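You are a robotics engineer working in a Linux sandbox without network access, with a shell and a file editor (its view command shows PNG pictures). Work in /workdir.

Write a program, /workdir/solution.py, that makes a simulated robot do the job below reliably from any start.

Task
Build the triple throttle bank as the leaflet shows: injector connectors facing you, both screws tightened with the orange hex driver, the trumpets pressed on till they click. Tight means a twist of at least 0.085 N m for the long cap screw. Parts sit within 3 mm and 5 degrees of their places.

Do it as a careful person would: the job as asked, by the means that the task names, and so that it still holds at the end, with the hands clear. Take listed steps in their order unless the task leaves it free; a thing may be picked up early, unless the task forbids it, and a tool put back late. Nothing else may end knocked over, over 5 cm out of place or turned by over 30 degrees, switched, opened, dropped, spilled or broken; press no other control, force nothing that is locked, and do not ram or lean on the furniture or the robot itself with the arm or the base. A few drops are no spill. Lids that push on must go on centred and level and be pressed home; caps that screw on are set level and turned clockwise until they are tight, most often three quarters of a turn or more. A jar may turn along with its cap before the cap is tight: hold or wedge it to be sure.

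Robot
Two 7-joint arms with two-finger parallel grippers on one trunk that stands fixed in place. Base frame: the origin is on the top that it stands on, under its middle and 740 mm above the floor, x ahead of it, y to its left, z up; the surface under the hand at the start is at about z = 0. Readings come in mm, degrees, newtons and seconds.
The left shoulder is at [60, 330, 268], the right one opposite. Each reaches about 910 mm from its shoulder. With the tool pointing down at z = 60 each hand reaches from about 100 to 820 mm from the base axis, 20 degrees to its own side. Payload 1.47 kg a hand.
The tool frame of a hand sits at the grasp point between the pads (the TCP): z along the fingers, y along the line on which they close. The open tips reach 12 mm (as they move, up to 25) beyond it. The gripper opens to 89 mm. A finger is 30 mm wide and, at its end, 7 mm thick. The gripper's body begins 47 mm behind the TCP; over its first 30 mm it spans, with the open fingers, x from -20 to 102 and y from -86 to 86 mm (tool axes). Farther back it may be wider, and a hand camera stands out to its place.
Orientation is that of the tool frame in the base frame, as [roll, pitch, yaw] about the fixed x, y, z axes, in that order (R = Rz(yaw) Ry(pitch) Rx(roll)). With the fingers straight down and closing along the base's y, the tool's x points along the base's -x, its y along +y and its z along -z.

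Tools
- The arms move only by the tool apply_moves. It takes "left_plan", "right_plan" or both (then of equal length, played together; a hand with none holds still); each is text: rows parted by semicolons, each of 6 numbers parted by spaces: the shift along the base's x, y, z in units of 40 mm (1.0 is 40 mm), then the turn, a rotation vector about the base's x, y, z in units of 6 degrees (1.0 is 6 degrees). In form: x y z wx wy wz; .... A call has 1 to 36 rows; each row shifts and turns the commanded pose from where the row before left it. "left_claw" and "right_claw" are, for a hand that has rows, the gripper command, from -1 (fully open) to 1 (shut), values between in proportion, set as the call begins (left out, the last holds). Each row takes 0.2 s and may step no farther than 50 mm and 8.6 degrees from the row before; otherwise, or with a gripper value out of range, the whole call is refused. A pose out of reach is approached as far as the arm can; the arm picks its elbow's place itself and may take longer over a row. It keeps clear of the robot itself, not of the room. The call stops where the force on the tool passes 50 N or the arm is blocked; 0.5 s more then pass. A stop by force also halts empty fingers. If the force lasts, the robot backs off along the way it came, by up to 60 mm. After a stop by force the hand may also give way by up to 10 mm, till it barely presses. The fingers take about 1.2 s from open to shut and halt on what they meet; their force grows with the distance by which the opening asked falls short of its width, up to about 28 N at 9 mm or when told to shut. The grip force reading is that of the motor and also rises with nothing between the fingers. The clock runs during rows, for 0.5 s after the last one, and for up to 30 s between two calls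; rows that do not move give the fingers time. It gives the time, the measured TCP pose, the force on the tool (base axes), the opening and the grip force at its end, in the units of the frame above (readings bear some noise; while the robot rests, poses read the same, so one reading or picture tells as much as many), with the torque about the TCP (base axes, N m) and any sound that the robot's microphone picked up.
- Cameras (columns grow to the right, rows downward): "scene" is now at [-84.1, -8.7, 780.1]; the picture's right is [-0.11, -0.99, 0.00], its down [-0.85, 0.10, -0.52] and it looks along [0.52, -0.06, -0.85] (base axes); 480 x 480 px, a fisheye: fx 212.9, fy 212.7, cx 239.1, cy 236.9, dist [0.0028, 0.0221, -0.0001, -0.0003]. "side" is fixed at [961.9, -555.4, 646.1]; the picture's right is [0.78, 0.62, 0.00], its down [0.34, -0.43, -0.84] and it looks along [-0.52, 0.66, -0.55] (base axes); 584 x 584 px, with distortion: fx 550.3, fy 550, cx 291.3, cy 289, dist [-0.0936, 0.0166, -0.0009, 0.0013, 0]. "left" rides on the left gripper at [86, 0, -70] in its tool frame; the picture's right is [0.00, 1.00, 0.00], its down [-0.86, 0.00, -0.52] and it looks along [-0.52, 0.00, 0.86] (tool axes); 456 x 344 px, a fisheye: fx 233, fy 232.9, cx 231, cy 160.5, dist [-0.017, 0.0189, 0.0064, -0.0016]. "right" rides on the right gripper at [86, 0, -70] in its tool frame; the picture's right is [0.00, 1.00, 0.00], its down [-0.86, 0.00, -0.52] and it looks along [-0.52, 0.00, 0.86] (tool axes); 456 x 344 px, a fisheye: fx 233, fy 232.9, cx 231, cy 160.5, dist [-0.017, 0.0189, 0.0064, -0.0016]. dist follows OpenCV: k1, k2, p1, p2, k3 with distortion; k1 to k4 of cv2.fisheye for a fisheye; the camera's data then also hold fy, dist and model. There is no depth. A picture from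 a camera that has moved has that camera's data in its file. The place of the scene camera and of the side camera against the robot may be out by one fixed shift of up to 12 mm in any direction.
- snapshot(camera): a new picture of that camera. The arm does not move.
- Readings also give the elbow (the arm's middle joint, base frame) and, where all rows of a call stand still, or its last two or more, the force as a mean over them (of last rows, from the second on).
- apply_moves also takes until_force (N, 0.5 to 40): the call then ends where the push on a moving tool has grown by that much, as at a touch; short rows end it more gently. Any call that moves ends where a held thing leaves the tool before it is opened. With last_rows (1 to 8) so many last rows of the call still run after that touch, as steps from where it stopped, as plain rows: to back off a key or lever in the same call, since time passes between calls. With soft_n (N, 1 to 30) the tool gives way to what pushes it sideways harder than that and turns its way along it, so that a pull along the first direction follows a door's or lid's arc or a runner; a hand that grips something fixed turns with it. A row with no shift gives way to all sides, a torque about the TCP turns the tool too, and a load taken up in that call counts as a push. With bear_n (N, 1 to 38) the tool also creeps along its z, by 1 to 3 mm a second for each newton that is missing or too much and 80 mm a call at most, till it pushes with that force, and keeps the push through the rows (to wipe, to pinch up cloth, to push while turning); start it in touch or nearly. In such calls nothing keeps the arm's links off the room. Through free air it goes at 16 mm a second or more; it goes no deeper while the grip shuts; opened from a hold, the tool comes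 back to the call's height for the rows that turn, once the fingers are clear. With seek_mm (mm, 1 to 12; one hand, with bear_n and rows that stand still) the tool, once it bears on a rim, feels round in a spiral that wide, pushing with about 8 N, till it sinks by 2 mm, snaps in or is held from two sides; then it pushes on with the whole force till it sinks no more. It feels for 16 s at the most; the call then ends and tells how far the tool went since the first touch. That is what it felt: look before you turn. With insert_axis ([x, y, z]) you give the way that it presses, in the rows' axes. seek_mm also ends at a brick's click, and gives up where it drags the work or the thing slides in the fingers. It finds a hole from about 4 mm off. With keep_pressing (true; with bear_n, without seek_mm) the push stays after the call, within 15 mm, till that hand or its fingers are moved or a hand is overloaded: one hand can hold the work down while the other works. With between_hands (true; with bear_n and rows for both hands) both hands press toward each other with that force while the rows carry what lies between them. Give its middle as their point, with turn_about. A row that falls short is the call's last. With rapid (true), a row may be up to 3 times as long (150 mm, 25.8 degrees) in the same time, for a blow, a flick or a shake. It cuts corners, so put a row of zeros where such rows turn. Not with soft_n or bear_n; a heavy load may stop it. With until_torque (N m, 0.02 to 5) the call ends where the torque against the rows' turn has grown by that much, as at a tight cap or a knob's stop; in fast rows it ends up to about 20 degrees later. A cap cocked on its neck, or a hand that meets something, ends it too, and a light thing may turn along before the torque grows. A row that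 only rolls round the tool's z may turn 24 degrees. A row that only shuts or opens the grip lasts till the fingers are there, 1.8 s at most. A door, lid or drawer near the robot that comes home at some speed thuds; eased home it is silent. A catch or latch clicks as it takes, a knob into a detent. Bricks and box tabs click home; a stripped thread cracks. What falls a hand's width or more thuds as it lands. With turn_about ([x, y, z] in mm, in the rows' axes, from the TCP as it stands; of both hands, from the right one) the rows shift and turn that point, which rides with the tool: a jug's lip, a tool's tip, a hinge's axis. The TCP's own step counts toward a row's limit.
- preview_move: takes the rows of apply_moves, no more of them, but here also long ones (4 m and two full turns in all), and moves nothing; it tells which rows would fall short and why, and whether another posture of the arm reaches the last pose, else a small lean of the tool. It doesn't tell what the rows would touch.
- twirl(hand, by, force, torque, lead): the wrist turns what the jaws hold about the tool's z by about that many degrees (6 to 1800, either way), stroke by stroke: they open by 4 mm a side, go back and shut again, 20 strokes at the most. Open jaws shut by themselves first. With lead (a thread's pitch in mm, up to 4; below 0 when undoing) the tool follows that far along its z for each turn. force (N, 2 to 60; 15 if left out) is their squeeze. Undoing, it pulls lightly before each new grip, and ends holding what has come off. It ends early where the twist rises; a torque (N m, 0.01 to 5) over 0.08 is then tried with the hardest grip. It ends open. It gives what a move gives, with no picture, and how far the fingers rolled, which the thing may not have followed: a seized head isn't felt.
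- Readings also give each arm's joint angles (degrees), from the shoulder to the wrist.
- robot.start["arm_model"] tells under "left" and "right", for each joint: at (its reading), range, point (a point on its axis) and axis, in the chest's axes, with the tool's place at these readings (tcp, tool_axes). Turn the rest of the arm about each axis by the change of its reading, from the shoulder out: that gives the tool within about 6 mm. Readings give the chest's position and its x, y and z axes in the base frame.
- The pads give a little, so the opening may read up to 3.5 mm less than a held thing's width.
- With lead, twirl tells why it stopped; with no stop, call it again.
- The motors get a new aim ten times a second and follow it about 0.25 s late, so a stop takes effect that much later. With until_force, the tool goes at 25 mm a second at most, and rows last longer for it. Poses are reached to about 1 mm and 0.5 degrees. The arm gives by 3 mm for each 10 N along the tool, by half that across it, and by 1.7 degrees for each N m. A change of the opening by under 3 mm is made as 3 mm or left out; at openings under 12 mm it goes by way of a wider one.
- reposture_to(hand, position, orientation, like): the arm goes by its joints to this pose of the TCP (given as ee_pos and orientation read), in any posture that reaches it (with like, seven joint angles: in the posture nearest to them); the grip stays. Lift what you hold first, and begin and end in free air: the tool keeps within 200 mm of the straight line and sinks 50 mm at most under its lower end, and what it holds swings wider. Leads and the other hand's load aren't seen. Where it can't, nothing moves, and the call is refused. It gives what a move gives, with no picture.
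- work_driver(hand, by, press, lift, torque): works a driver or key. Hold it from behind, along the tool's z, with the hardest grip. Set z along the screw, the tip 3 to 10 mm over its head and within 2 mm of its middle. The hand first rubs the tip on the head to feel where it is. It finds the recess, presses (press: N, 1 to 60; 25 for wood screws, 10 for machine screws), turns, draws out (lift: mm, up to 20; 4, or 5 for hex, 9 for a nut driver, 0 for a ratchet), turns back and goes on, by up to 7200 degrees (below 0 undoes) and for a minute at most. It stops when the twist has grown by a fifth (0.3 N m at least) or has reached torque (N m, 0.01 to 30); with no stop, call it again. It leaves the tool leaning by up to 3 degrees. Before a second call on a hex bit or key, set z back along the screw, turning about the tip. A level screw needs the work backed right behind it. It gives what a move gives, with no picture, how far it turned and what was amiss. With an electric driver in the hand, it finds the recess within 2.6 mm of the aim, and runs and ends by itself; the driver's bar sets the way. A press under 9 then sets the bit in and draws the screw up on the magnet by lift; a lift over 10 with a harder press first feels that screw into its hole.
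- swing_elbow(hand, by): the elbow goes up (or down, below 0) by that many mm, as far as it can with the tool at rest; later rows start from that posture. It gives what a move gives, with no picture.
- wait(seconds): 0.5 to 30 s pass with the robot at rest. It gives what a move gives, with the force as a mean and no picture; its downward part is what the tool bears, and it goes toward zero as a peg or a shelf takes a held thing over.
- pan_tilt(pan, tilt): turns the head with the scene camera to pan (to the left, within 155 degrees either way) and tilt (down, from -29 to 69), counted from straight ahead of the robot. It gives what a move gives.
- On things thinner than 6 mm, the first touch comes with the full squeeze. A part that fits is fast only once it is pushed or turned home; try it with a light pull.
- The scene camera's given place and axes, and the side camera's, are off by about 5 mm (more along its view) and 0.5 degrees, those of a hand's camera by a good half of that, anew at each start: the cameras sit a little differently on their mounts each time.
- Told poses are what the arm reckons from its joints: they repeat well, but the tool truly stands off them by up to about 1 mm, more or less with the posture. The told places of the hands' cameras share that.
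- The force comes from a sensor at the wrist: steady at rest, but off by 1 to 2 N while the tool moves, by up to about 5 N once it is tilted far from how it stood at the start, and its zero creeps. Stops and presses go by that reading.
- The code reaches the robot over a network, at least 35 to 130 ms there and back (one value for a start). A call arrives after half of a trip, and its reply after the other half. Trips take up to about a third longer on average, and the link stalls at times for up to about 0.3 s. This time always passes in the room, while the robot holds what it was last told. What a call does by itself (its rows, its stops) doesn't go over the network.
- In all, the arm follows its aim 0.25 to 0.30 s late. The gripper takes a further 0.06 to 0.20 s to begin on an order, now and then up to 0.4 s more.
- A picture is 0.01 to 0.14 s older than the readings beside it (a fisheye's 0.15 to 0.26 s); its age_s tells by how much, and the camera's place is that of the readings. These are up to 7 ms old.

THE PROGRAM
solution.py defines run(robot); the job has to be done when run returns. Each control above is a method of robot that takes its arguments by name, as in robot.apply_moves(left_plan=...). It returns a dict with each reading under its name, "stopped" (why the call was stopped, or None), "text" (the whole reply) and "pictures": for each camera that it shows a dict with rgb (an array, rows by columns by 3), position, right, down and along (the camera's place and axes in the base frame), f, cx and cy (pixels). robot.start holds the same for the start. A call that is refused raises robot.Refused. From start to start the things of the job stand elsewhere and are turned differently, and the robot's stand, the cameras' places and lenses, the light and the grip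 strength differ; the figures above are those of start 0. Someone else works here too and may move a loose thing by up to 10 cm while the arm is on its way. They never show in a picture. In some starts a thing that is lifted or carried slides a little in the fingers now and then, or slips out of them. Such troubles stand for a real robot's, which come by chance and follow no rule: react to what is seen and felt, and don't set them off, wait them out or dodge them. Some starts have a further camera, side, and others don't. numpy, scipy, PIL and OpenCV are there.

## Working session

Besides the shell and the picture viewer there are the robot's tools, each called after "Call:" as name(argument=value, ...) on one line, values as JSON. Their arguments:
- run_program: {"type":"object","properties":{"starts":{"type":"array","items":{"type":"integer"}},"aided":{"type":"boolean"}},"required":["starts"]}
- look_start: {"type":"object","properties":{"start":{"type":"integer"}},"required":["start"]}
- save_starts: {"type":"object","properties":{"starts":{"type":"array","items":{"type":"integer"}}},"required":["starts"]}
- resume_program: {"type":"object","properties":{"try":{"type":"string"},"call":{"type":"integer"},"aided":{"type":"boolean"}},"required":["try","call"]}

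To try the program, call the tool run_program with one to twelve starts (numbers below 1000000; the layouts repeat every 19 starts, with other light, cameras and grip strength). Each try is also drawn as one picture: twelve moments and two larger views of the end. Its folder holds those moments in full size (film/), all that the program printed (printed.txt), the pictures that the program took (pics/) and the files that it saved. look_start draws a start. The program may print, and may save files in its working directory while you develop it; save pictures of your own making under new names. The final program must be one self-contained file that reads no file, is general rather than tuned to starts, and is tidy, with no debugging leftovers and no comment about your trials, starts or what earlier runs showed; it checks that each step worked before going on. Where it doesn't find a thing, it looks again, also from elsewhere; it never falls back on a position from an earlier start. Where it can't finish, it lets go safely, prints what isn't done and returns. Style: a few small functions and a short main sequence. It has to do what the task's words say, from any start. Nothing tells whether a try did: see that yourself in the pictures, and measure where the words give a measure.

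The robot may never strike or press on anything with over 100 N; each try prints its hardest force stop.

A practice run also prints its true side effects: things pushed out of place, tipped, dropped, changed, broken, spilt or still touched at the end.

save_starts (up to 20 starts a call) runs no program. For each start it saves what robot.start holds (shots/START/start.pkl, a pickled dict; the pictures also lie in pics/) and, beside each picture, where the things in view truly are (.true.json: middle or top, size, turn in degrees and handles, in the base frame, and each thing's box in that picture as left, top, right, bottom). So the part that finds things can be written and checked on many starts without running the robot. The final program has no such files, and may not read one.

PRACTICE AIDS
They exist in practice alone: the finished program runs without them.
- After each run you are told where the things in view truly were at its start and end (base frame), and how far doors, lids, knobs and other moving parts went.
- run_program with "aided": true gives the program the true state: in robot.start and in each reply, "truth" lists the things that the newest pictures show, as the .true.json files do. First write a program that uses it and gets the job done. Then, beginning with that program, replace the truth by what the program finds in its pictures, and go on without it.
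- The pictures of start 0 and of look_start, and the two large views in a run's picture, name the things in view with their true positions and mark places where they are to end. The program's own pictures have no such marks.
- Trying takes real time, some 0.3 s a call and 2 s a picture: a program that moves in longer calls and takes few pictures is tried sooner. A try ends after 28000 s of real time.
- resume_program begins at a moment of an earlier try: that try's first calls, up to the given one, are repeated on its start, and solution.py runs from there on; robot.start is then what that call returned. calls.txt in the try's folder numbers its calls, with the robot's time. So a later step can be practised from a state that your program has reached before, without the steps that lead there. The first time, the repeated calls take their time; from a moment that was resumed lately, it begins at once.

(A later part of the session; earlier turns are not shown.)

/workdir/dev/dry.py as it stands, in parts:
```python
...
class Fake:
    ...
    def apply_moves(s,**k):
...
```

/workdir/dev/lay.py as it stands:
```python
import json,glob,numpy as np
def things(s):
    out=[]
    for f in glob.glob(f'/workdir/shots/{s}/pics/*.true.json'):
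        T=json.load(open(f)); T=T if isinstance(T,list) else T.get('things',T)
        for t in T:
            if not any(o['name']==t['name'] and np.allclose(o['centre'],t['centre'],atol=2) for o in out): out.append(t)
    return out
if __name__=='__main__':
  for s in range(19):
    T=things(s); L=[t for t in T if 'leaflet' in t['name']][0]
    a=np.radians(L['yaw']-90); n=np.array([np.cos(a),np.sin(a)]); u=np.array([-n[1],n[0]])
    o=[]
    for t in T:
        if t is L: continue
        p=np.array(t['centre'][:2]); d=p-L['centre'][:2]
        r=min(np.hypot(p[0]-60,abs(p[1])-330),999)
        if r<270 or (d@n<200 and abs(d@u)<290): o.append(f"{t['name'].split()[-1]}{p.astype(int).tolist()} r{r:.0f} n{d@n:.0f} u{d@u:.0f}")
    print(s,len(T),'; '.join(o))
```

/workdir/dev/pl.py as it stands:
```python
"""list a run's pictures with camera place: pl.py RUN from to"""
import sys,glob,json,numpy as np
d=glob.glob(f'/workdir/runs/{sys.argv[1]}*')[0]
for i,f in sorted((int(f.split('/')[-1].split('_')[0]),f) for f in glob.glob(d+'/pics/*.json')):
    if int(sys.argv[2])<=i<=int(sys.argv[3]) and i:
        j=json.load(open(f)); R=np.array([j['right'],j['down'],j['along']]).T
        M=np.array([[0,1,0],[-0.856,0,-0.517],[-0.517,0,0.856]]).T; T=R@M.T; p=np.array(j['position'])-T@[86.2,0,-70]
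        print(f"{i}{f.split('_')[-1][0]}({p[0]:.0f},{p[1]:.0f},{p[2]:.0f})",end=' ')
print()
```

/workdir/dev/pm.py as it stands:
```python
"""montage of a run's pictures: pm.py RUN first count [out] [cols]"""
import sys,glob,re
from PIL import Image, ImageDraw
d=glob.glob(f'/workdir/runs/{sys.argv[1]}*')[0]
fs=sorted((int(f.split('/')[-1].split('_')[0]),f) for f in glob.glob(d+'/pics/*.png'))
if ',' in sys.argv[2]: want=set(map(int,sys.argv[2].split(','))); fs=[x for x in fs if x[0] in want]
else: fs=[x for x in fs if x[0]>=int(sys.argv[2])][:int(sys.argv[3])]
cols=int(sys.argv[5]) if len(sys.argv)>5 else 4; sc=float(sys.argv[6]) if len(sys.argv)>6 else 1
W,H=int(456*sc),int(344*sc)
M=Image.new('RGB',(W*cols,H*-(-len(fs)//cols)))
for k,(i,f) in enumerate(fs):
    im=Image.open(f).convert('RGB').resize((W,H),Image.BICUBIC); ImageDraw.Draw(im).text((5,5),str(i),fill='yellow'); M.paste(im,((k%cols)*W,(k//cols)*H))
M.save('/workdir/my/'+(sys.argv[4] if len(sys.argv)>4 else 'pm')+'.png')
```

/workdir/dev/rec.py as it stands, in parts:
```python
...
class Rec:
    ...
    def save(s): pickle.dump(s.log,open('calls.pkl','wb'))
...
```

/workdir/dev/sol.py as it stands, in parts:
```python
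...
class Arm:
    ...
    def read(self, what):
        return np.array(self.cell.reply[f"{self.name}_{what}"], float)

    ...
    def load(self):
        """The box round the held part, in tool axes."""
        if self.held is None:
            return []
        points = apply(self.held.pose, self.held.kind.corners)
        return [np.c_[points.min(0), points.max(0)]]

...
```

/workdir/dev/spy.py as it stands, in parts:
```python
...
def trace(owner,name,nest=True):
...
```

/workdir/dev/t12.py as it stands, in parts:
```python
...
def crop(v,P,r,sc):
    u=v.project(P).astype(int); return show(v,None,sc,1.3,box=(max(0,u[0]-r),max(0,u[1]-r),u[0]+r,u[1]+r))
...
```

View /workdir/my/pm57.png

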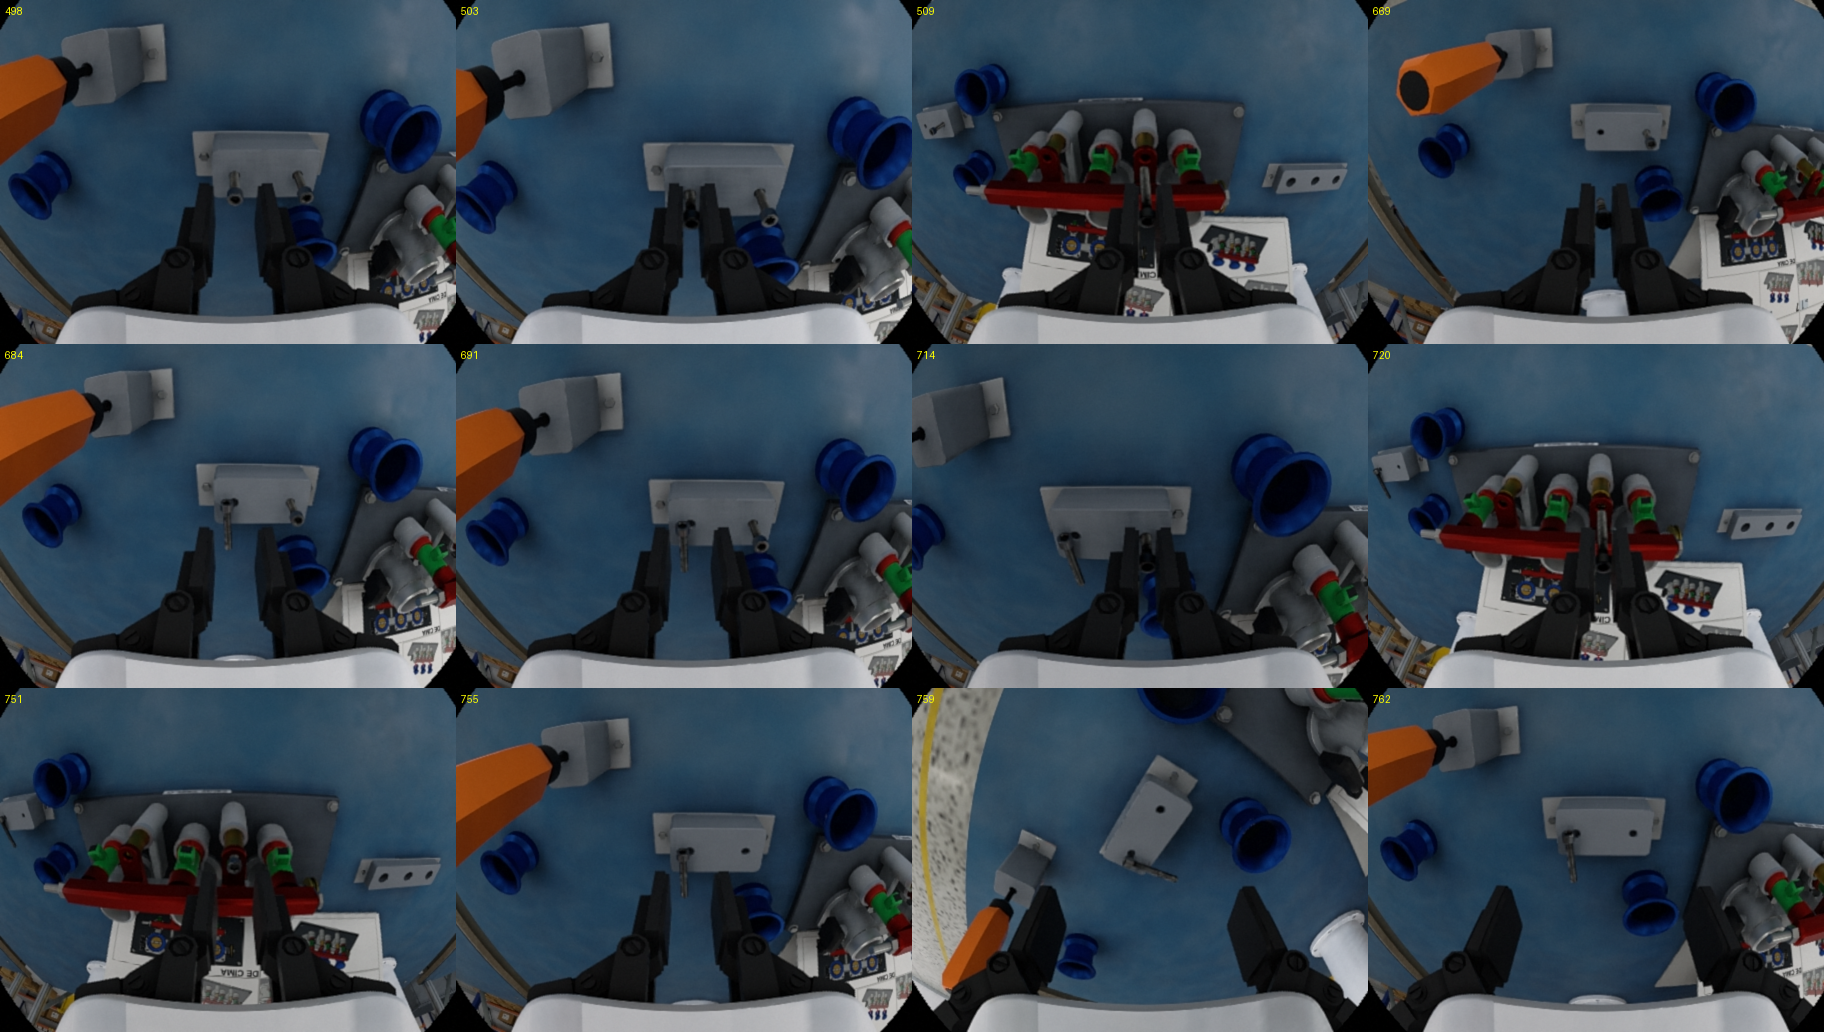

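View /workdir/my/pm59.png

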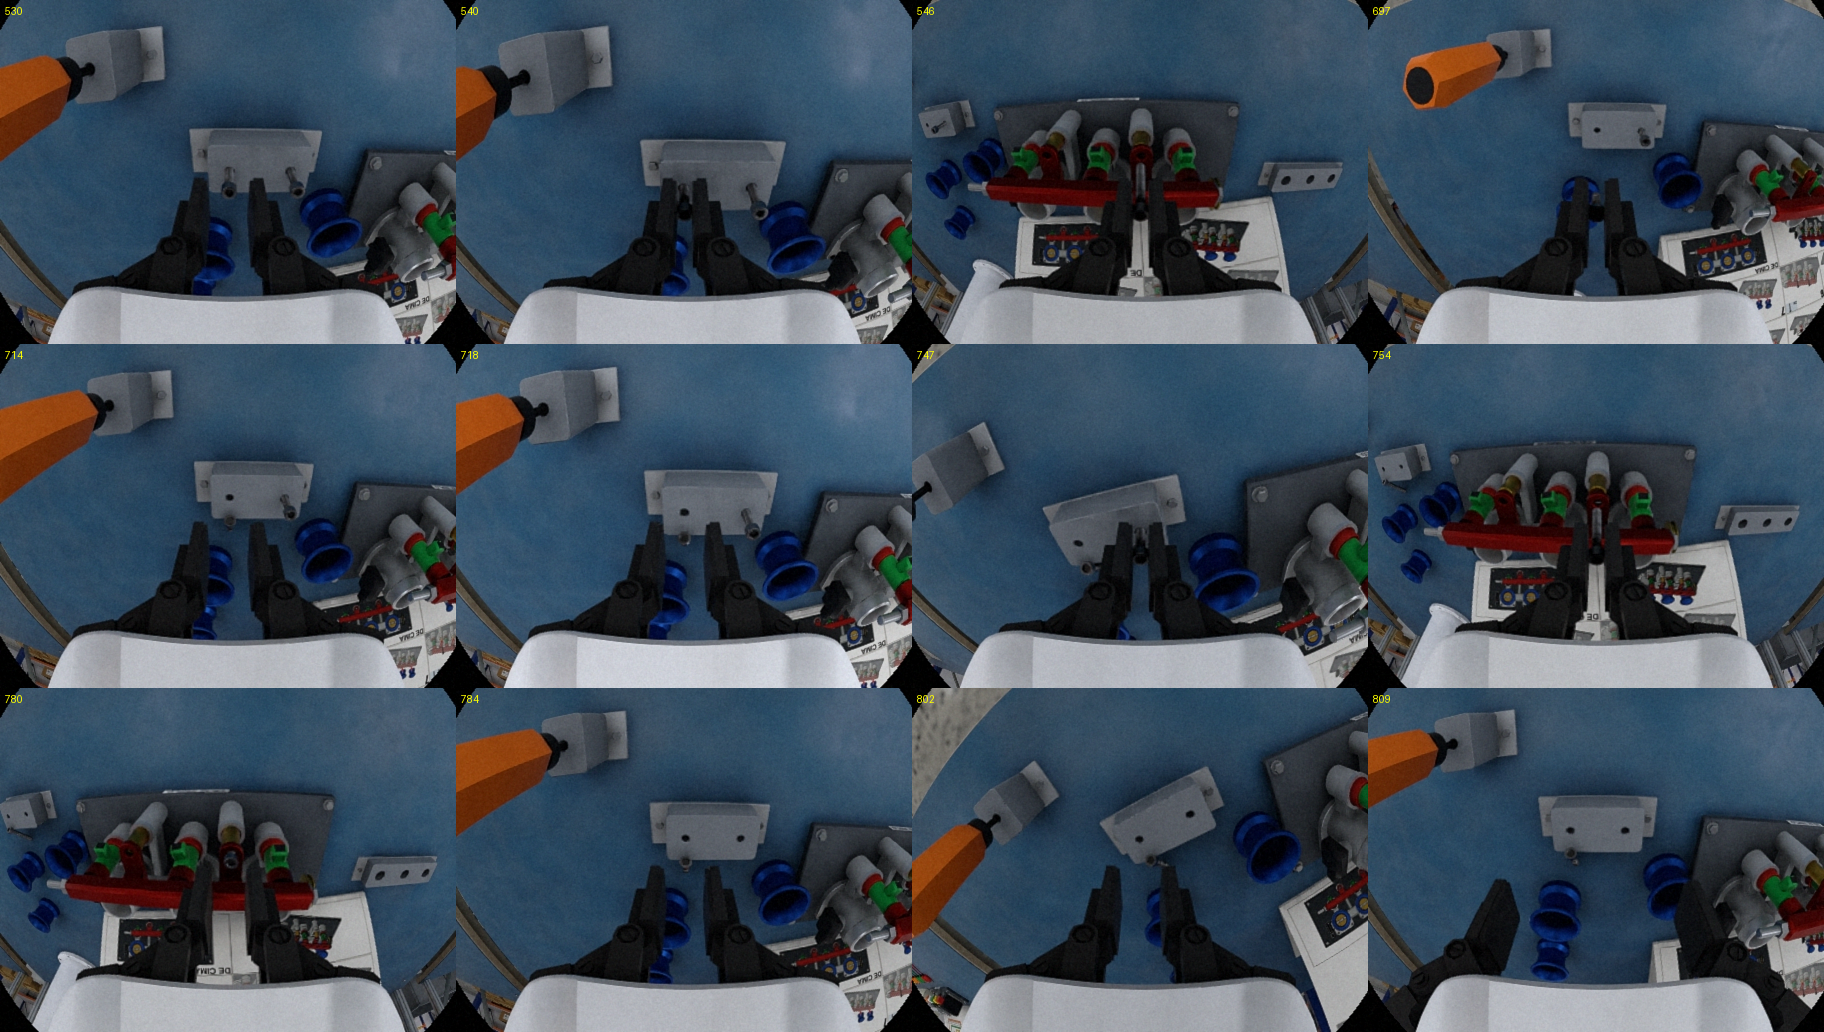

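```bash
cd /workdir; python3 dev/pm.py 056_start65 445,461,469,479,507,513,551,582 0 pm65; python3 dev/pm.py 056_start61 176,181,186,188 0 pm61; python3 - <<'E'
from PIL import Image
a=Image.open('/workdir/my/pm65.png'); b=Image.open('/workdir/my/pm61.png')
M=Image.new('RGB',(a.width,a.height+b.height)); M.paste(a,(0,0)); M.paste(b,(0,a.height)); M.save('/workdir/my/pm65.png')
E
cat dev/pecks.py
```

```text
import glob,re,numpy as np,collections,sys
D=collections.defaultdict(list)
for f in sorted(glob.glob('/workdir/runs/0*/trace.txt')):
    if f.split('/')[-2][:3] not in sys.argv[1:]: continue
    L=open(f).read().split('\n'); n=None; back=False
    for l in L:
        if m:=re.search(r'> fetch +(\w+)',l): kind=m[1]
        if '> put_back' in l: back=True
        if '> offer' in l: back=False
        if '> feel_in' in l: n=0
        if n is not None and "'until_force': 6" in l: n+=1
        if n is not None and ('> let_go' in l or '! feel_in' in l): D[kind+' back'*back].append(n if 'let_go' in l else -n); n=None
for k,v in D.items(): print(k,sorted(collections.Counter(v).items()))
```

View /workdir/my/pm65.png

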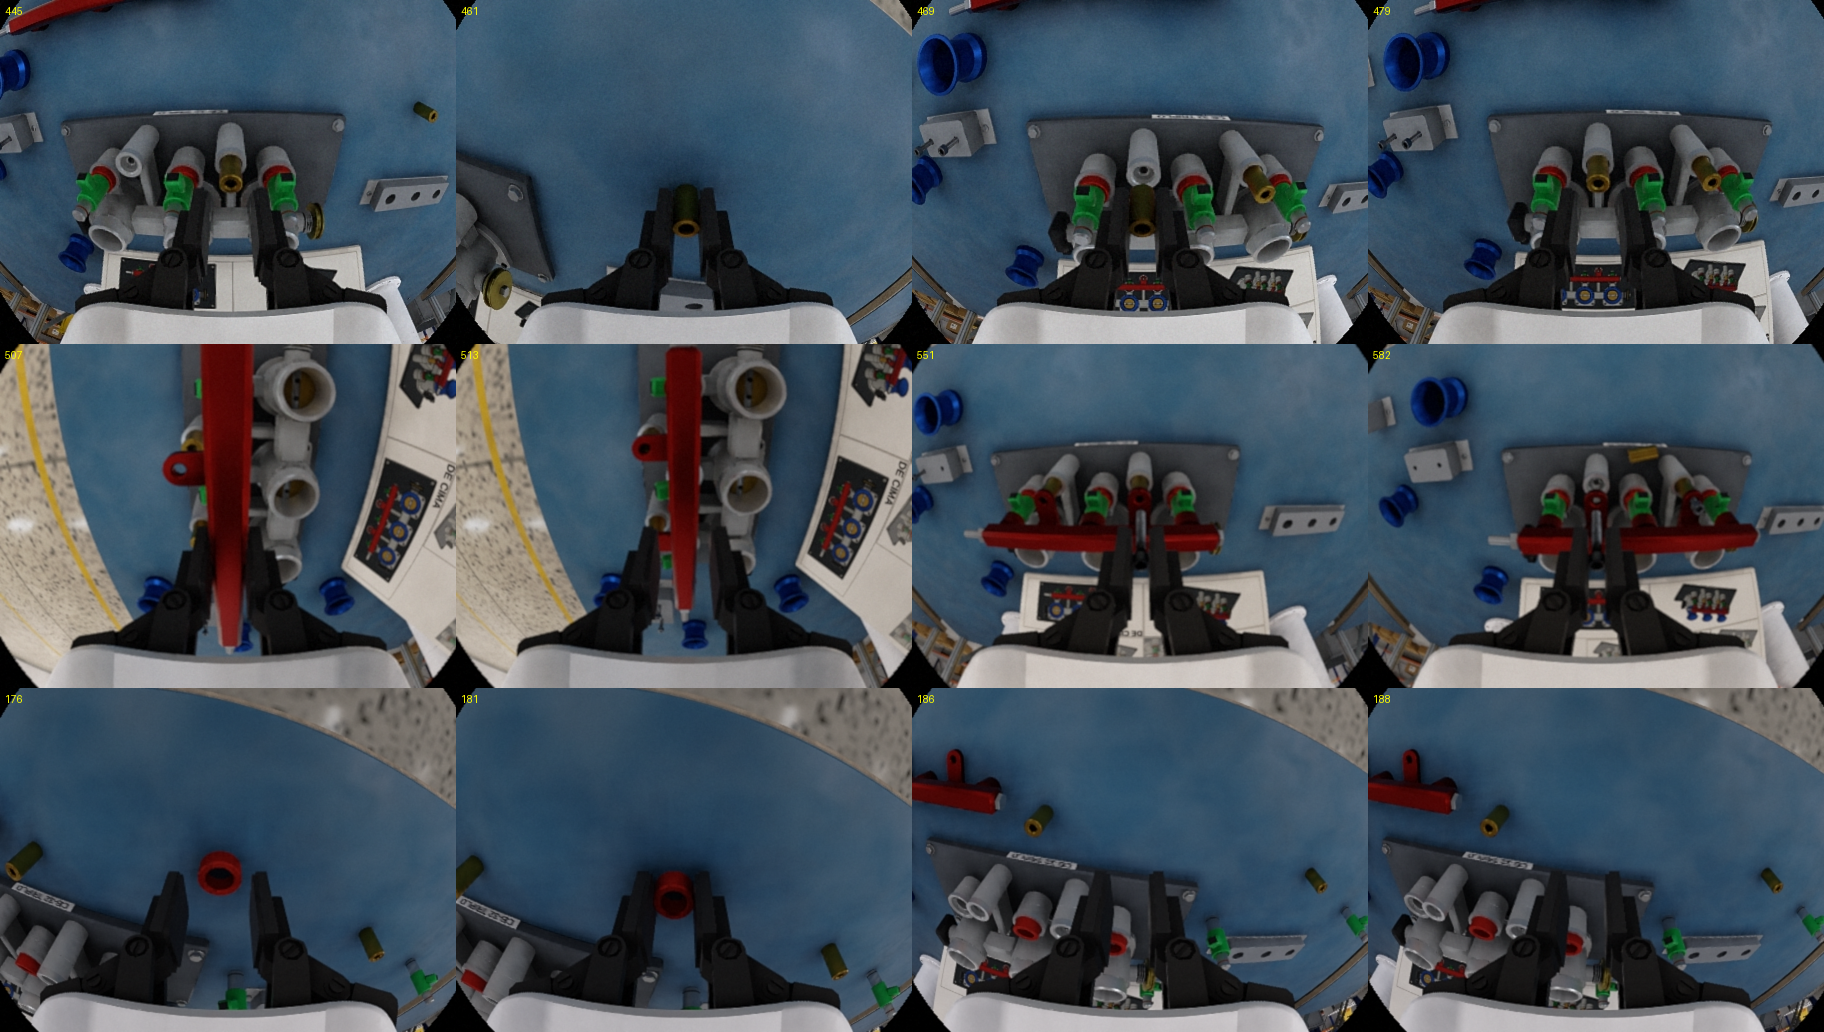

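```bash
cd /workdir; python3 - <<'E'
from PIL import Image, ImageDraw
import glob
ids=[(479,(170,110,300,220)),(513,(150,110,280,220)),(519,(150,0,390,200)),(525,(150,140,390,344)),(529,(326,130,456,240)),(551,(100,100,280,250)),(557,(100,100,280,250)),(561,(326,130,456,240)),(567,(326,150,456,260)),(576,(326,170,456,280)),(582,(180,90,360,240)),(590,(180,90,360,240))]
M=Image.new('RGB',(456*4,386*3))
for k,(i,box) in enumerate(ids):
    f=glob.glob(f'runs/056_start65/pics/{i:03d}_*.png')[0]
    im=Image.open(f).convert('RGB').crop(box).resize((456,386),Image.BICUBIC).point(lambda v:min(255,v*1.5)); ImageDraw.Draw(im).text((5,5),str(i),fill='yellow'); M.paste(im,((k%4)*456,(k//4)*386))
M.save('my/pm65.png')
E
python3 dev/pecks.py 049 050 051 052 054; sed -n '350,470p' runs/056_start65/calls.txt | awk '{printf "%s:%s:%s ",$1,$2,substr($4,1,3)}'
```

```text
seal [(-1, 2), (1, 55)]
injector [(1, 32), (2, 4), (3, 3), (4, 6), (5, 4), (6, 1)]
spacer [(1, 15), (2, 1), (4, 2), (5, 9), (6, 3), (13, 2)]
rail [(1, 16)]
screw back [(1, 3), (3, 1), (4, 1)]
screw [(1, 32)]
driver back [(-31, 4), (1, 23), (2, 2), (6, 1), (13, 1), (14, 1), (18, 1)]
trumpet [(1, 46), (2, 1), (10, 1)]
350:434.4:app 351:436.0:app 352:437.4:app 353:438.5:wai 354:438.6:sna 355:439.8:app 356:441.5:app 357:442.6:rep 358:444.0:rep 359:446.2:rep 360:447.9:rep 361:449.6:app 362:450.6:wai 363:450.7:sna 364:452.0:app 365:456.8:app 366:457.9:app 367:459.3:app 368:460.4:wai 369:460.4:sna 370:463.5:rep 371:464.6:wai 372:464.7:sna 373:466.9:app 374:467.9:rep 375:469.0:wai 376:469.1:sna 377:471.7:app 378:472.8:wai 379:472.8:sna 380:473.7:app 381:474.5:app 382:475.4:app 383:476.2:app 384:477.0:app 385:478.9:app 386:479.7:app 387:480.9:app 388:482.1:wai 389:482.2:sna 390:483.4:app 391:485.1:app 392:487.3:rep 393:488.7:rep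 394:491.1:app 395:492.2:wai 396:492.3:sna 397:493.5:app 398:495.9:app 399:497.0:app 400:498.6:app 401:499.7:wai 402:499.8:sna 403:502.4:rep 404:503.5:wai 405:503.6:sna 406:506.0:app 407:507.0:rep 408:508.1:wai 409:508.1:sna 410:510.6:app 411:511.4:app 412:512.5:wai 413:512.6:sna 414:514.4:app 415:515.9:app 416:516.9:wai 417:517.0:sna 418:518.4:app 419:520.0:app 420:521.1:rep 421:523.3:rep 422:524.6:rep 423:527.1:app 424:528.1:wai 425:528.2:sna 426:529.5:app 427:530.3:app 428:531.1:app 429:532.0:app 430:534.4:app 431:536.1:app 432:537.7:app 433:538.8:wai 434:538.8:sna 435:541.8:rep 436:544.3:rep 437:545.4:wai 438:545.5:sna 439:549.2:app 440:551.5:rep 441:552.6:wai 442:552.7:sna 443:555.2:app 444:556.2:wai 445:556.3:sna 446:557.2:app 447:558.0:app 448:558.9:app 449:559.7:app 450:560.5:app 451:562.1:app 452:563.0:app 453:564.4:app 454:565.5:wai 455:565.5:sna 456:566.8:app 457:568.5:app 458:570.6:rep 459:572.4:app 460:573.5:wai 461:573.5:sna 462:575.6:app 463:578.9:app 464:580.8:app 465:582.4:app 466:583.5:wai 467:583.5:sna 468:585.2:app 469:587.5:rep 470:588.8:rep 
```

View /workdir/my/pm65.png

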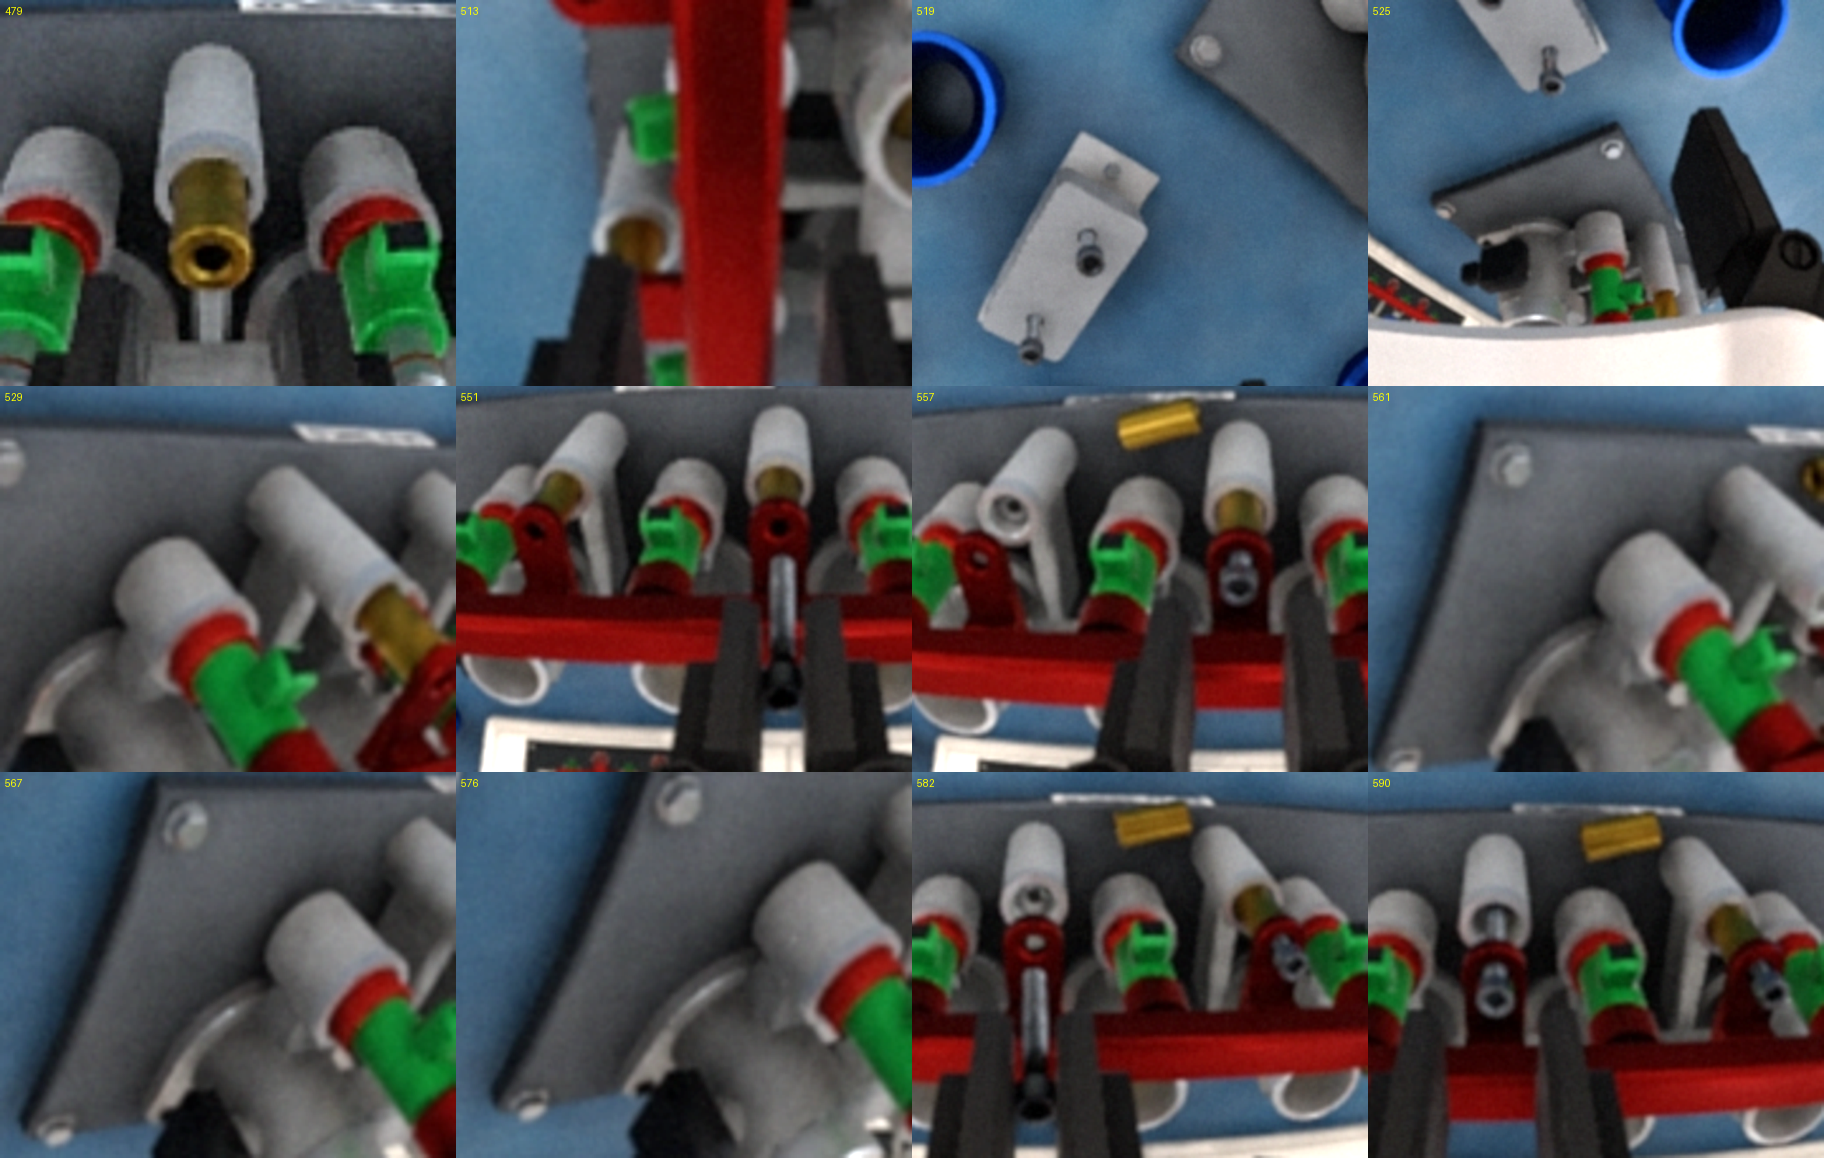

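```bash
cd /workdir; python3 - <<'E'
import glob
d='runs/056_start65'
pics=sorted(int(f.split('/')[-1].split('_')[0]) for f in glob.glob(d+'/pics/*.png'))
pics=[p for p in pics if p]
L=[l.split() for l in open(d+'/calls.txt')]
snaps=[int(l[0]) for l in L if l[-1]=='snapshot']
m=dict(zip(pics,snaps)); print(len(pics),len(snaps),m[544],m[551],m[557])
for l in L[m[544]-1:m[557]]: print(*l)
E
cat > solution.py <<'E'
import sys; sys.path.insert(0,'/workdir/dev')
import numpy as np
def show(r,tag):
    r2=r.snapshot(camera='left')
    print(tag,[(t['name'].split()[-1],t['centre'],t['tilt']) for t in r2['truth'] if t['name'].split()[-1] in('spacer','rail') ])
def run(r):
    show(r,'start')
    for k in range(12):
        a=r.apply_moves(left_plan=';'.join(['0 0 -0.04 0 0 0']*3),until_force=6)
        show(r,(np.round(a['left_ee_pos'],1).tolist(),a['left_contact_force']))
        if a['stopped']: break
E
```

```text
139 139 497 503 509
497 615.8 s snapshot
498 617.1 s apply_moves
499 618.7 s apply_moves
500 621.1 s reposture_to
501 623.5 s apply_moves
502 624.6 s wait
503 624.6 s snapshot
504 626.1 s apply_moves
505 632.7 s apply_moves
506 633.9 s apply_moves
507 635.5 s apply_moves
508 636.6 s wait
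509 636.7 s snapshot
```

Call:
resume_program(try="056_start65", call=504, aided=true)

```text
start 65: the program ran to its end; ended at 638 s after 19 calls; force stops 0; side effects: bank screw1 is still touched; picture: runs/057_start65/film.png
truly, at the start (base frame, mm): seat seal middle [600.0, -117.0, 6.0], turned -31.0 degrees; rail injector middle [468.0, -214.0, 34.0], turned -9.0 degrees; seat seal middle [332.0, -153.0, 6.0], turned 15.0 degrees; rail injector middle [524.0, -292.0, 34.0], turned 92.0 degrees; seat seal middle [538.0, -72.0, 6.0], turned -99.0 degrees; rail injector middle [601.0, -179.0, 34.0], turned -108.0 degrees; rail spacer middle [587.0, -322.0, 15.0], turned 154.0 degrees; rail spacer middle [511.0, -185.0, 15.0], turned 2.0 degrees; fuel rail middle [532.0, 108.0, 16.0], turned 81.0 degrees; long cap screw middle [490.0, 303.0, 30.0], turned 90.0 degrees; long cap screw middle [490.0, 347.0, 30.0], turned 90.0 degrees; intake trumpet middle [566.0, 286.0, 23.0], turned -76.0 degrees; intake trumpet middle [273.0, 294.0, 23.0], turned 13.0 degrees; intake trumpet middle [432.0, 419.0, 23.0], turned 160.0 degrees; triple bank leaflet middle [180.0, 32.0, 133.0], turned 90.0 degrees; large hex driver middle [570.0, 425.0, 80.0], turned 90.0 degrees
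truly, at the end (base frame, mm): seat seal middle [450.0, -5.0, 51.0], turned -106.0 degrees; rail injector middle [457.0, 75.0, 69.0], turned 90.0 degrees; seat seal middle [450.0, 155.0, 51.0], turned 15.0 degrees; rail injector middle [457.0, 155.0, 69.0], turned 89.0 degrees; seat seal middle [450.0, 75.0, 51.0], turned -115.0 degrees; rail injector middle [457.0, -5.0, 69.0], turned 91.0 degrees; rail spacer middle [475.0, 35.0, 75.0], turned 154.0 degrees; rail spacer middle [513.0, 67.0, 7.0], turned -75.0 degrees; fuel rail middle [462.0, 87.0, 106.0], turned 90.0 degrees; long cap screw middle [475.0, 35.0, 82.0], turned 90.0 degrees; long cap screw middle [490.0, 347.0, 30.0], turned 90.0 degrees; intake trumpet middle [566.0, 286.0, 23.0], turned -76.0 degrees; intake trumpet middle [273.0, 294.0, 23.0], turned 13.0 degrees; intake trumpet middle [432.0, 419.0, 23.0], turned 160.0 degrees; triple bank leaflet middle [180.0, 32.0, 133.0], turned 90.0 degrees; large hex driver middle [570.0, 425.0, 80.0], turned 90.0 degrees
start [('spacer', [475.0, 35.0, 75.0], 0), ('spacer', [475.0, 115.0, 75.0], 0), ('rail', [462.0, 87.0, 106.0], 2)]
([481.4, 35.0, 161.5], [-0.6, -0.9, -0.2]) [('spacer', [475.0, 35.0, 75.0], 0), ('spacer', [475.0, 115.0, 75.0], 0), ('rail', [462.0, 87.0, 106.0], 2)]
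([482.0, 35.0, 156.8], [-0.4, -0.5, -0.4]) [('spacer', [475.0, 35.0, 75.0], 0), ('spacer', [475.0, 115.0, 75.0], 0), ('rail', [462.0, 87.0, 106.0], 2)]
([481.8, 35.0, 151.9], [-0.5, -0.6, -0.3]) [('spacer', [475.0, 35.0, 75.0], 0), ('spacer', [475.0, 115.0, 75.0], 0), ('rail', [462.0, 87.0, 106.0], 2)]
([481.8, 34.7, 147.5], [-0.2, -0.5, -0.2]) [('spacer', [475.0, 35.0, 75.0], 0), ('spacer', [475.0, 115.0, 75.0], 0), ('rail', [462.0, 87.0, 106.0], 2)]
([482.0, 34.9, 142.3], [-0.1, -0.6, -0.2]) [('spacer', [475.0, 35.0, 75.0], 0), ('spacer', [501.0, 66.0, 17.0], 63), ('rail', [462.0, 87.0, 106.0], 2)]
([481.6, 35.1, 137.0], [-0.2, -0.6, -0.3]) [('spacer', [475.0, 35.0, 75.0], 0), ('spacer', [513.0, 67.0, 7.0], 90), ('rail', [462.0, 87.0, 106.0], 2)]
([481.8, 34.9, 132.6], [-0.3, -0.4, -0.3]) [('spacer', [475.0, 35.0, 75.0], 0), ('spacer', [513.0, 67.0, 7.0], 90), ('rail', [462.0, 87.0, 106.0], 2)]
([481.5, 35.0, 128.3], [-0.4, -0.5, -0.5]) [('spacer', [475.0, 35.0, 75.0], 0), ('spacer', [513.0, 67.0, 7.0], 90), ('rail', [462.0, 87.0, 106.0], 2)]
([480.9, 34.9, 123.7], [-0.7, -0.4, -0.2]) [('spacer', [475.0, 35.0, 75.0], 0), ('spacer', [513.0, 67.0, 7.0], 90), ('rail', [462.0, 87.0, 106.0], 2)]
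```

```bash
cd /workdir; cp dev/sol.py solution.py; cat > dev/seat.py <<'E'
import glob,pickle,sys,numpy as np,re
for d in sorted(glob.glob('/workdir/runs/0*')):
    n=d.split('/')[-1]
    if n[:3] not in sys.argv[1:]: continue
    try: L=pickle.load(open(d+'/calls.pkl','rb'))
    except Exception: continue
    T=[(i,r['truth']) for i,(n_,k,r) in enumerate(L) if isinstance(r,dict) and r.get('truth')]
    # state when the rail is first on
    first=next((i for i,t in T if any(x['name'].endswith('rail') and abs(x['centre'][2]-106)<3 for x in t)),None)
    if first is None: print(n,'no rail'); continue
    st={}
    for i,t in T:
        if first-60<i<first+70:
            for x in t:
                k=x['name'].split()[-1]; c=x['centre']
                if k in('seal','injector') and 45<c[2]<75 and 445<c[0]<462: st[k,round((c[1]+5)/40)]=f"{c[0]:.0f},{c[1]:.0f},{c[2]:.0f}t{x['tilt']}"
                if k=='rail' and abs(c[2]-106)<3: st[k,0]=f"{c[0]:.0f},{c[1]:.0f},{c[2]:.0f}y{x['yaw']:.0f}t{x['tilt']}"
    print(n[:3],n[9:],' '.join(f'{k[0][0]}:{v}' for k,v in sorted(st.items(),reverse=True)))
E
python3 dev/seat.py 049 050 051 052 054; python3 - <<'E'
import pickle
L=pickle.load(open('/workdir/runs/054_start55/calls.pkl','rb'))
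print([r['truth'][0] for n,k,r in L if isinstance(r,dict) and r.get('truth')][30])
E
```

```text
049 27 s:450,155,51t2 s:450,74,51t0 s:450,-5,51t1 r:462,86,106y90t2 i:457,155,69t2 i:457,74,69t1 i:457,-5,69t1
049 28 s:450,55,51t1 s:450,-25,51t2 s:450,-105,51t1 r:462,-13,106y90t1 i:458,55,69t2 i:457,-25,69t1 i:457,-105,69t1
049_start29 no rail
049 30 s:450,5,52t5 s:450,-75,52t2 s:450,-155,51t1 r:578,-264,105y88t1 i:457,-155,69t1
049 31 s:450,55,51t0 s:450,-25,52t2 s:450,-105,51t2 r:461,-13,106y91t1 i:457,55,69t1 i:457,54,69t0 i:457,-25,70t1 i:457,-105,69t1
049 32 s:450,-45,51t0 s:450,-125,51t0 s:450,-205,51t1 r:462,-113,106y90t3 i:457,-45,69t0 i:457,-125,69t0 i:457,-205,69t1
050 29 s:450,55,51t0 s:450,-25,51t0 s:450,-105,51t2 r:461,-13,106y90t2 i:457,55,69t0 i:457,-25,69t0 i:457,-104,70t0
050 33 s:450,155,51t0 s:450,75,51t1 s:450,-5,51t1 r:462,87,106y90t2 i:457,155,69t0 i:457,75,69t1 i:457,-5,69t1
050_start34 no rail
050 35 s:450,55,51t1 s:450,-25,51t0 s:450,-105,51t0 r:462,-13,106y90t3 i:457,55,69t1 i:457,-25,69t0 i:457,-105,69t0
050 36 s:450,55,51t2 s:450,-25,51t1 s:450,-105,51t2 r:462,-13,106y90t2 i:457,55,69t1 i:458,-25,69t0 i:457,-105,69t1
050 37 s:450,155,51t2 s:450,75,51t1 s:450,-5,51t0 r:462,87,106y90t2 i:457,156,69t1 i:458,75,69t0 i:457,-4,69t0
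051_start34 no rail
052 38 s:450,155,51t0 s:450,75,51t1 s:450,-5,51t0 r:462,87,106y90t2 i:457,155,69t0 i:457,75,69t1 i:457,-5,69t0
052_start39 no rail
052 40 s:450,55,51t0 s:450,-25,51t1 s:450,-105,51t1 r:462,-13,106y90t2 i:457,55,69t0 i:457,-25,69t0 i:457,-105,69t1
052 41 s:450,55,51t1 s:450,-25,51t0 s:450,-105,51t0 r:461,-13,106y90t3 i:457,55,69t1 i:457,-25,69t0 i:457,-105,69t0
052 42 s:450,55,51t0 s:450,-26,51t0 s:450,-105,51t0 r:462,-13,106y90t3 i:457,55,69t0 i:457,-25,69t0 i:457,-105,69t0
052 43 s:450,55,51t0 s:450,-25,51t1 s:450,-105,51t1 r:462,-13,106y90t2 i:457,55,69t0 i:457,-24,69t1 i:457,-105,69t1
054 55 s:450,55,51t1 s:450,-25,52t3 s:450,-105,51t0 r:462,-12,106y89t1 i:457,55,69t1 i:457,-25,70t2 i:457,-105,70t1
{'name': 'seat seal', 'centre': [455.0, -286.0, 6.0], 'size': [25.0, 25.0, 12.0], 'yaw': 106.0, 'tilt': 0, 'foot_top_z': [0.0, 12.0]}
```

```bash
cd /workdir; cat > dev/jumps.py <<'E'
"""Parts that were moved before they were first taken (start truth vs place of the takes)."""
import glob,pickle,sys,numpy as np,re
sys.path.insert(0,'/workdir/dev')
from lay import things
for d in sorted(glob.glob('/workdir/runs/0*')):
    n=d.split('/')[-1]
    if n[:3] not in sys.argv[1:]: continue
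    try: txt=open(d+'/trace.txt').read()
    except Exception: continue
    s=int(n[9:]); out=[]
    takes=[(m[1],np.array([float(m[2]),float(m[3])])) for m in re.finditer(r'> take \w+ (?:fallen )?(\w+)\[(\S+) (\S+)',txt)]
    for t in things(s%19):
        k=t['name'].split()[-1]
        if k!='leaflet' and any(x==k for x,_ in takes) and min(np.linalg.norm(p-t['centre'][:2]) for x,p in takes if x==k)>22: out.append((k,t['centre'][:2]))
    print(n,out,'slips',re.findall(r'! check_hold the (?:fallen )?(\w+) slipped',txt))
E
python3 dev/jumps.py 049 050 051 052 054
```

```text
049_start27 [] slips ['seal']
049_start28 [] slips []
049_start29 [] slips []
049_start30 [] slips ['screw']
049_start31 [] slips []
049_start32 [] slips ['rail']
050_start29 [] slips []
050_start33 [('seal', [537.0, -231.0])] slips ['trumpet']
050_start34 [('seal', [535.0, -329.0]), ('seal', [341.0, -192.0])] slips []
050_start35 [] slips []
050_start36 [] slips ['injector', 'trumpet']
050_start37 [] slips ['injector']
051_start34 [('seal', [341.0, -192.0]), ('seal', [620.0, -309.0])] slips []
052_start38 [] slips []
052_start39 [] slips ['injector']
052_start40 [] slips ['injector', 'driver', 'trumpet']
052_start41 [] slips ['spacer', 'rail', 'trumpet']
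052_start42 [] slips []
052_start43 [] slips []
054_start55 [] slips ['injector', 'spacer', 'trumpet']
```

```bash
cd /workdir; cat > dev/cm.py <<'E'
"""calls round a picture: cm.py RUN PIC [n]"""
import glob,sys
d=glob.glob(f'/workdir/runs/{sys.argv[1]}*')[0]
pics=sorted(p for p in (int(f.split('/')[-1].split('_')[0]) for f in glob.glob(d+'/pics/*.png')) if p)
L=[l.split() for l in open(d+'/calls.txt')]
m=dict(zip(pics,[int(l[0]) for l in L if l[-1]=='snapshot'])); c=m[int(sys.argv[2])]
print(' '.join(f'{l[0]}:{l[1]}:{l[-1][:3]}' for l in L[c-1:c+int((sys.argv+[20])[3])]))
E
python3 dev/pl.py 056_start57 66 482; python3 dev/pl.py 056_start59 66 482
```

```text
66l(392,164,118) 71r(500,-148,152) 76r(518,-141,110) 84r(519,-140,47) 99r(520,-141,28) 106r(450,-6,96) 113r(451,-5,114) 118r(449,-7,128) 135r(449,-5,117) 138r(508,-63,151) 143r(525,-54,110) 147r(526,-53,46) 152r(526,-53,29) 159r(450,76,99) 166r(451,75,114) 170r(449,75,129) 185r(448,74,116) 188r(587,-129,151) 192r(606,-122,110) 198r(606,-122,47) 203r(607,-122,29) 213r(449,154,99) 224r(449,154,115) 228r(450,154,128) 240r(449,154,116) 244r(423,-102,207) 248r(441,-92,124) 254r(441,-92,103) 261r(441,-92,80) 269r(450,-6,155) 276r(450,-5,155) 279r(284,-258,208) 284r(305,-250,124) 292r(305,-250,103) 300r(306,-250,80) 312r(449,74,154) 319r(450,75,153) 322r(460,-306,207) 326r(479,-302,123) 329r(480,-302,103) 340r(480,-303,79) 349r(449,154,155) 363r(450,155,153) 368l(543,59,169) 372l(563,48,110) 379l(563,49,65) 391l(562,49,39) 397l(477,35,123) 405l(477,35,137) 410r(368,-113,169) 414r(385,-101,110) 417r(386,-101,65) 423r(385,-102,39) 434r(474,116,124) 441r(475,115,138) 445l(590,82,170) 450l(608,72,110) 453l(607,72,67) 462l(607,72,41) 468l(451,75,163) 479l(451,75,171) 
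67l(388,69,118) 73r(599,-129,151) 78r(616,-123,111) 83r(615,-123,47) 90r(616,-123,29) 97r(451,-106,98) 104r(450,-105,115) 109r(451,-107,128) 123r(450,-106,117) 126r(461,-215,152) 131r(481,-208,110) 136r(481,-208,47) 140r(481,-208,29) 149r(450,-26,98) 161r(450,-25,115) 165r(451,-27,128) 181r(449,-26,116) 184r(259,-352,147) 189r(227,-352,113) 193r(227,-352,49) 202r(227,-352,30) 210r(617,-395,111) 218r(590,-389,151) 222r(610,-391,110) 230r(611,-391,48) 243r(611,-391,29) 253r(449,55,97) 260r(449,54,115) 264r(450,54,128) 283r(450,53,116) 287r(315,-467,209) 293r(307,-469,124) 296r(307,-469,103) 305r(307,-469,81) 313r(450,-99,157) 320r(450,-100,157) 323r(588,-231,207) 327r(607,-230,123) 330r(608,-230,104) 339r(606,-230,80) 347r(449,-25,155) 354r(449,-25,152) 357r(457,-441,207) 361r(476,-445,123) 364r(475,-444,103) 370r(475,-445,80) 379r(451,54,157) 385r(450,54,155) 389r(508,-120,169) 393r(527,-111,110) 400r(526,-109,64) 414r(526,-110,39) 420r(476,-66,122) 443r(475,-66,137) 446r(561,-295,169) 450r(582,-295,110) 455r(582,-295,65) 462r(582,-295,39) 469r(476,14,123) 477r(476,15,138) 482l(574,63,171) 
```

```bash
cd /workdir; cat > dev/crop.py <<'E'
"""crop.py out cols x0,y0,x1,y1 RUN:PIC ..."""
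import sys,glob
from PIL import Image, ImageDraw
out,cols,box=sys.argv[1],int(sys.argv[2]),tuple(map(int,sys.argv[3].split(','))); it=sys.argv[4:]
W=1800//cols; H=W*(box[3]-box[1])//(box[2]-box[0]); M=Image.new('RGB',(W*cols,H*-(-len(it)//cols)))
for k,a in enumerate(it):
    r,i=a.split(':'); f=glob.glob(f'/workdir/runs/{r}*/pics/{int(i):03d}_*.png')[0]
    im=Image.open(f).convert('RGB').crop(box).resize((W,H),Image.BICUBIC).point(lambda v:min(255,v*1.5)); ImageDraw.Draw(im).text((5,5),a,fill='yellow'); M.paste(im,((k%cols)*W,(k//cols)*H))
M.save(f'/workdir/my/{out}.png')
E
python3 dev/crop.py cr 5 180,120,280,230 056_start57:{113,135,185,276,509} 056_start59:{104,123,283,320,546}; python3 dev/cm.py 056_start57 269 8;  python3 dev/cm.py 056_start57 118 18; python3 dev/cm.py 056_start59 313 8
```

```text
237:280.5:sna 238:281.7:app 239:286.3:app 240:287.3:app 241:288.7:app 242:289.8:wai 243:289.8:sna 244:292.1:rep 245:293.2:wai
100:122.7:sna 101:124.7:app 102:125.5:app 103:126.9:app 104:127.8:app 105:128.6:app 106:129.4:app 107:131.0:app 108:132.4:app 109:133.7:app 110:137.8:app 111:138.6:app 112:139.8:app 113:140.9:app 114:142.0:wai 115:142.1:sna 116:143.8:rep 117:144.9:wai 118:145.0:sna
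275:346.7:sna 276:348.0:app 277:352.7:app 278:353.8:app 279:355.4:app 280:356.5:wai 281:356.6:sna 282:359.4:rep 283:360.5:wai
```

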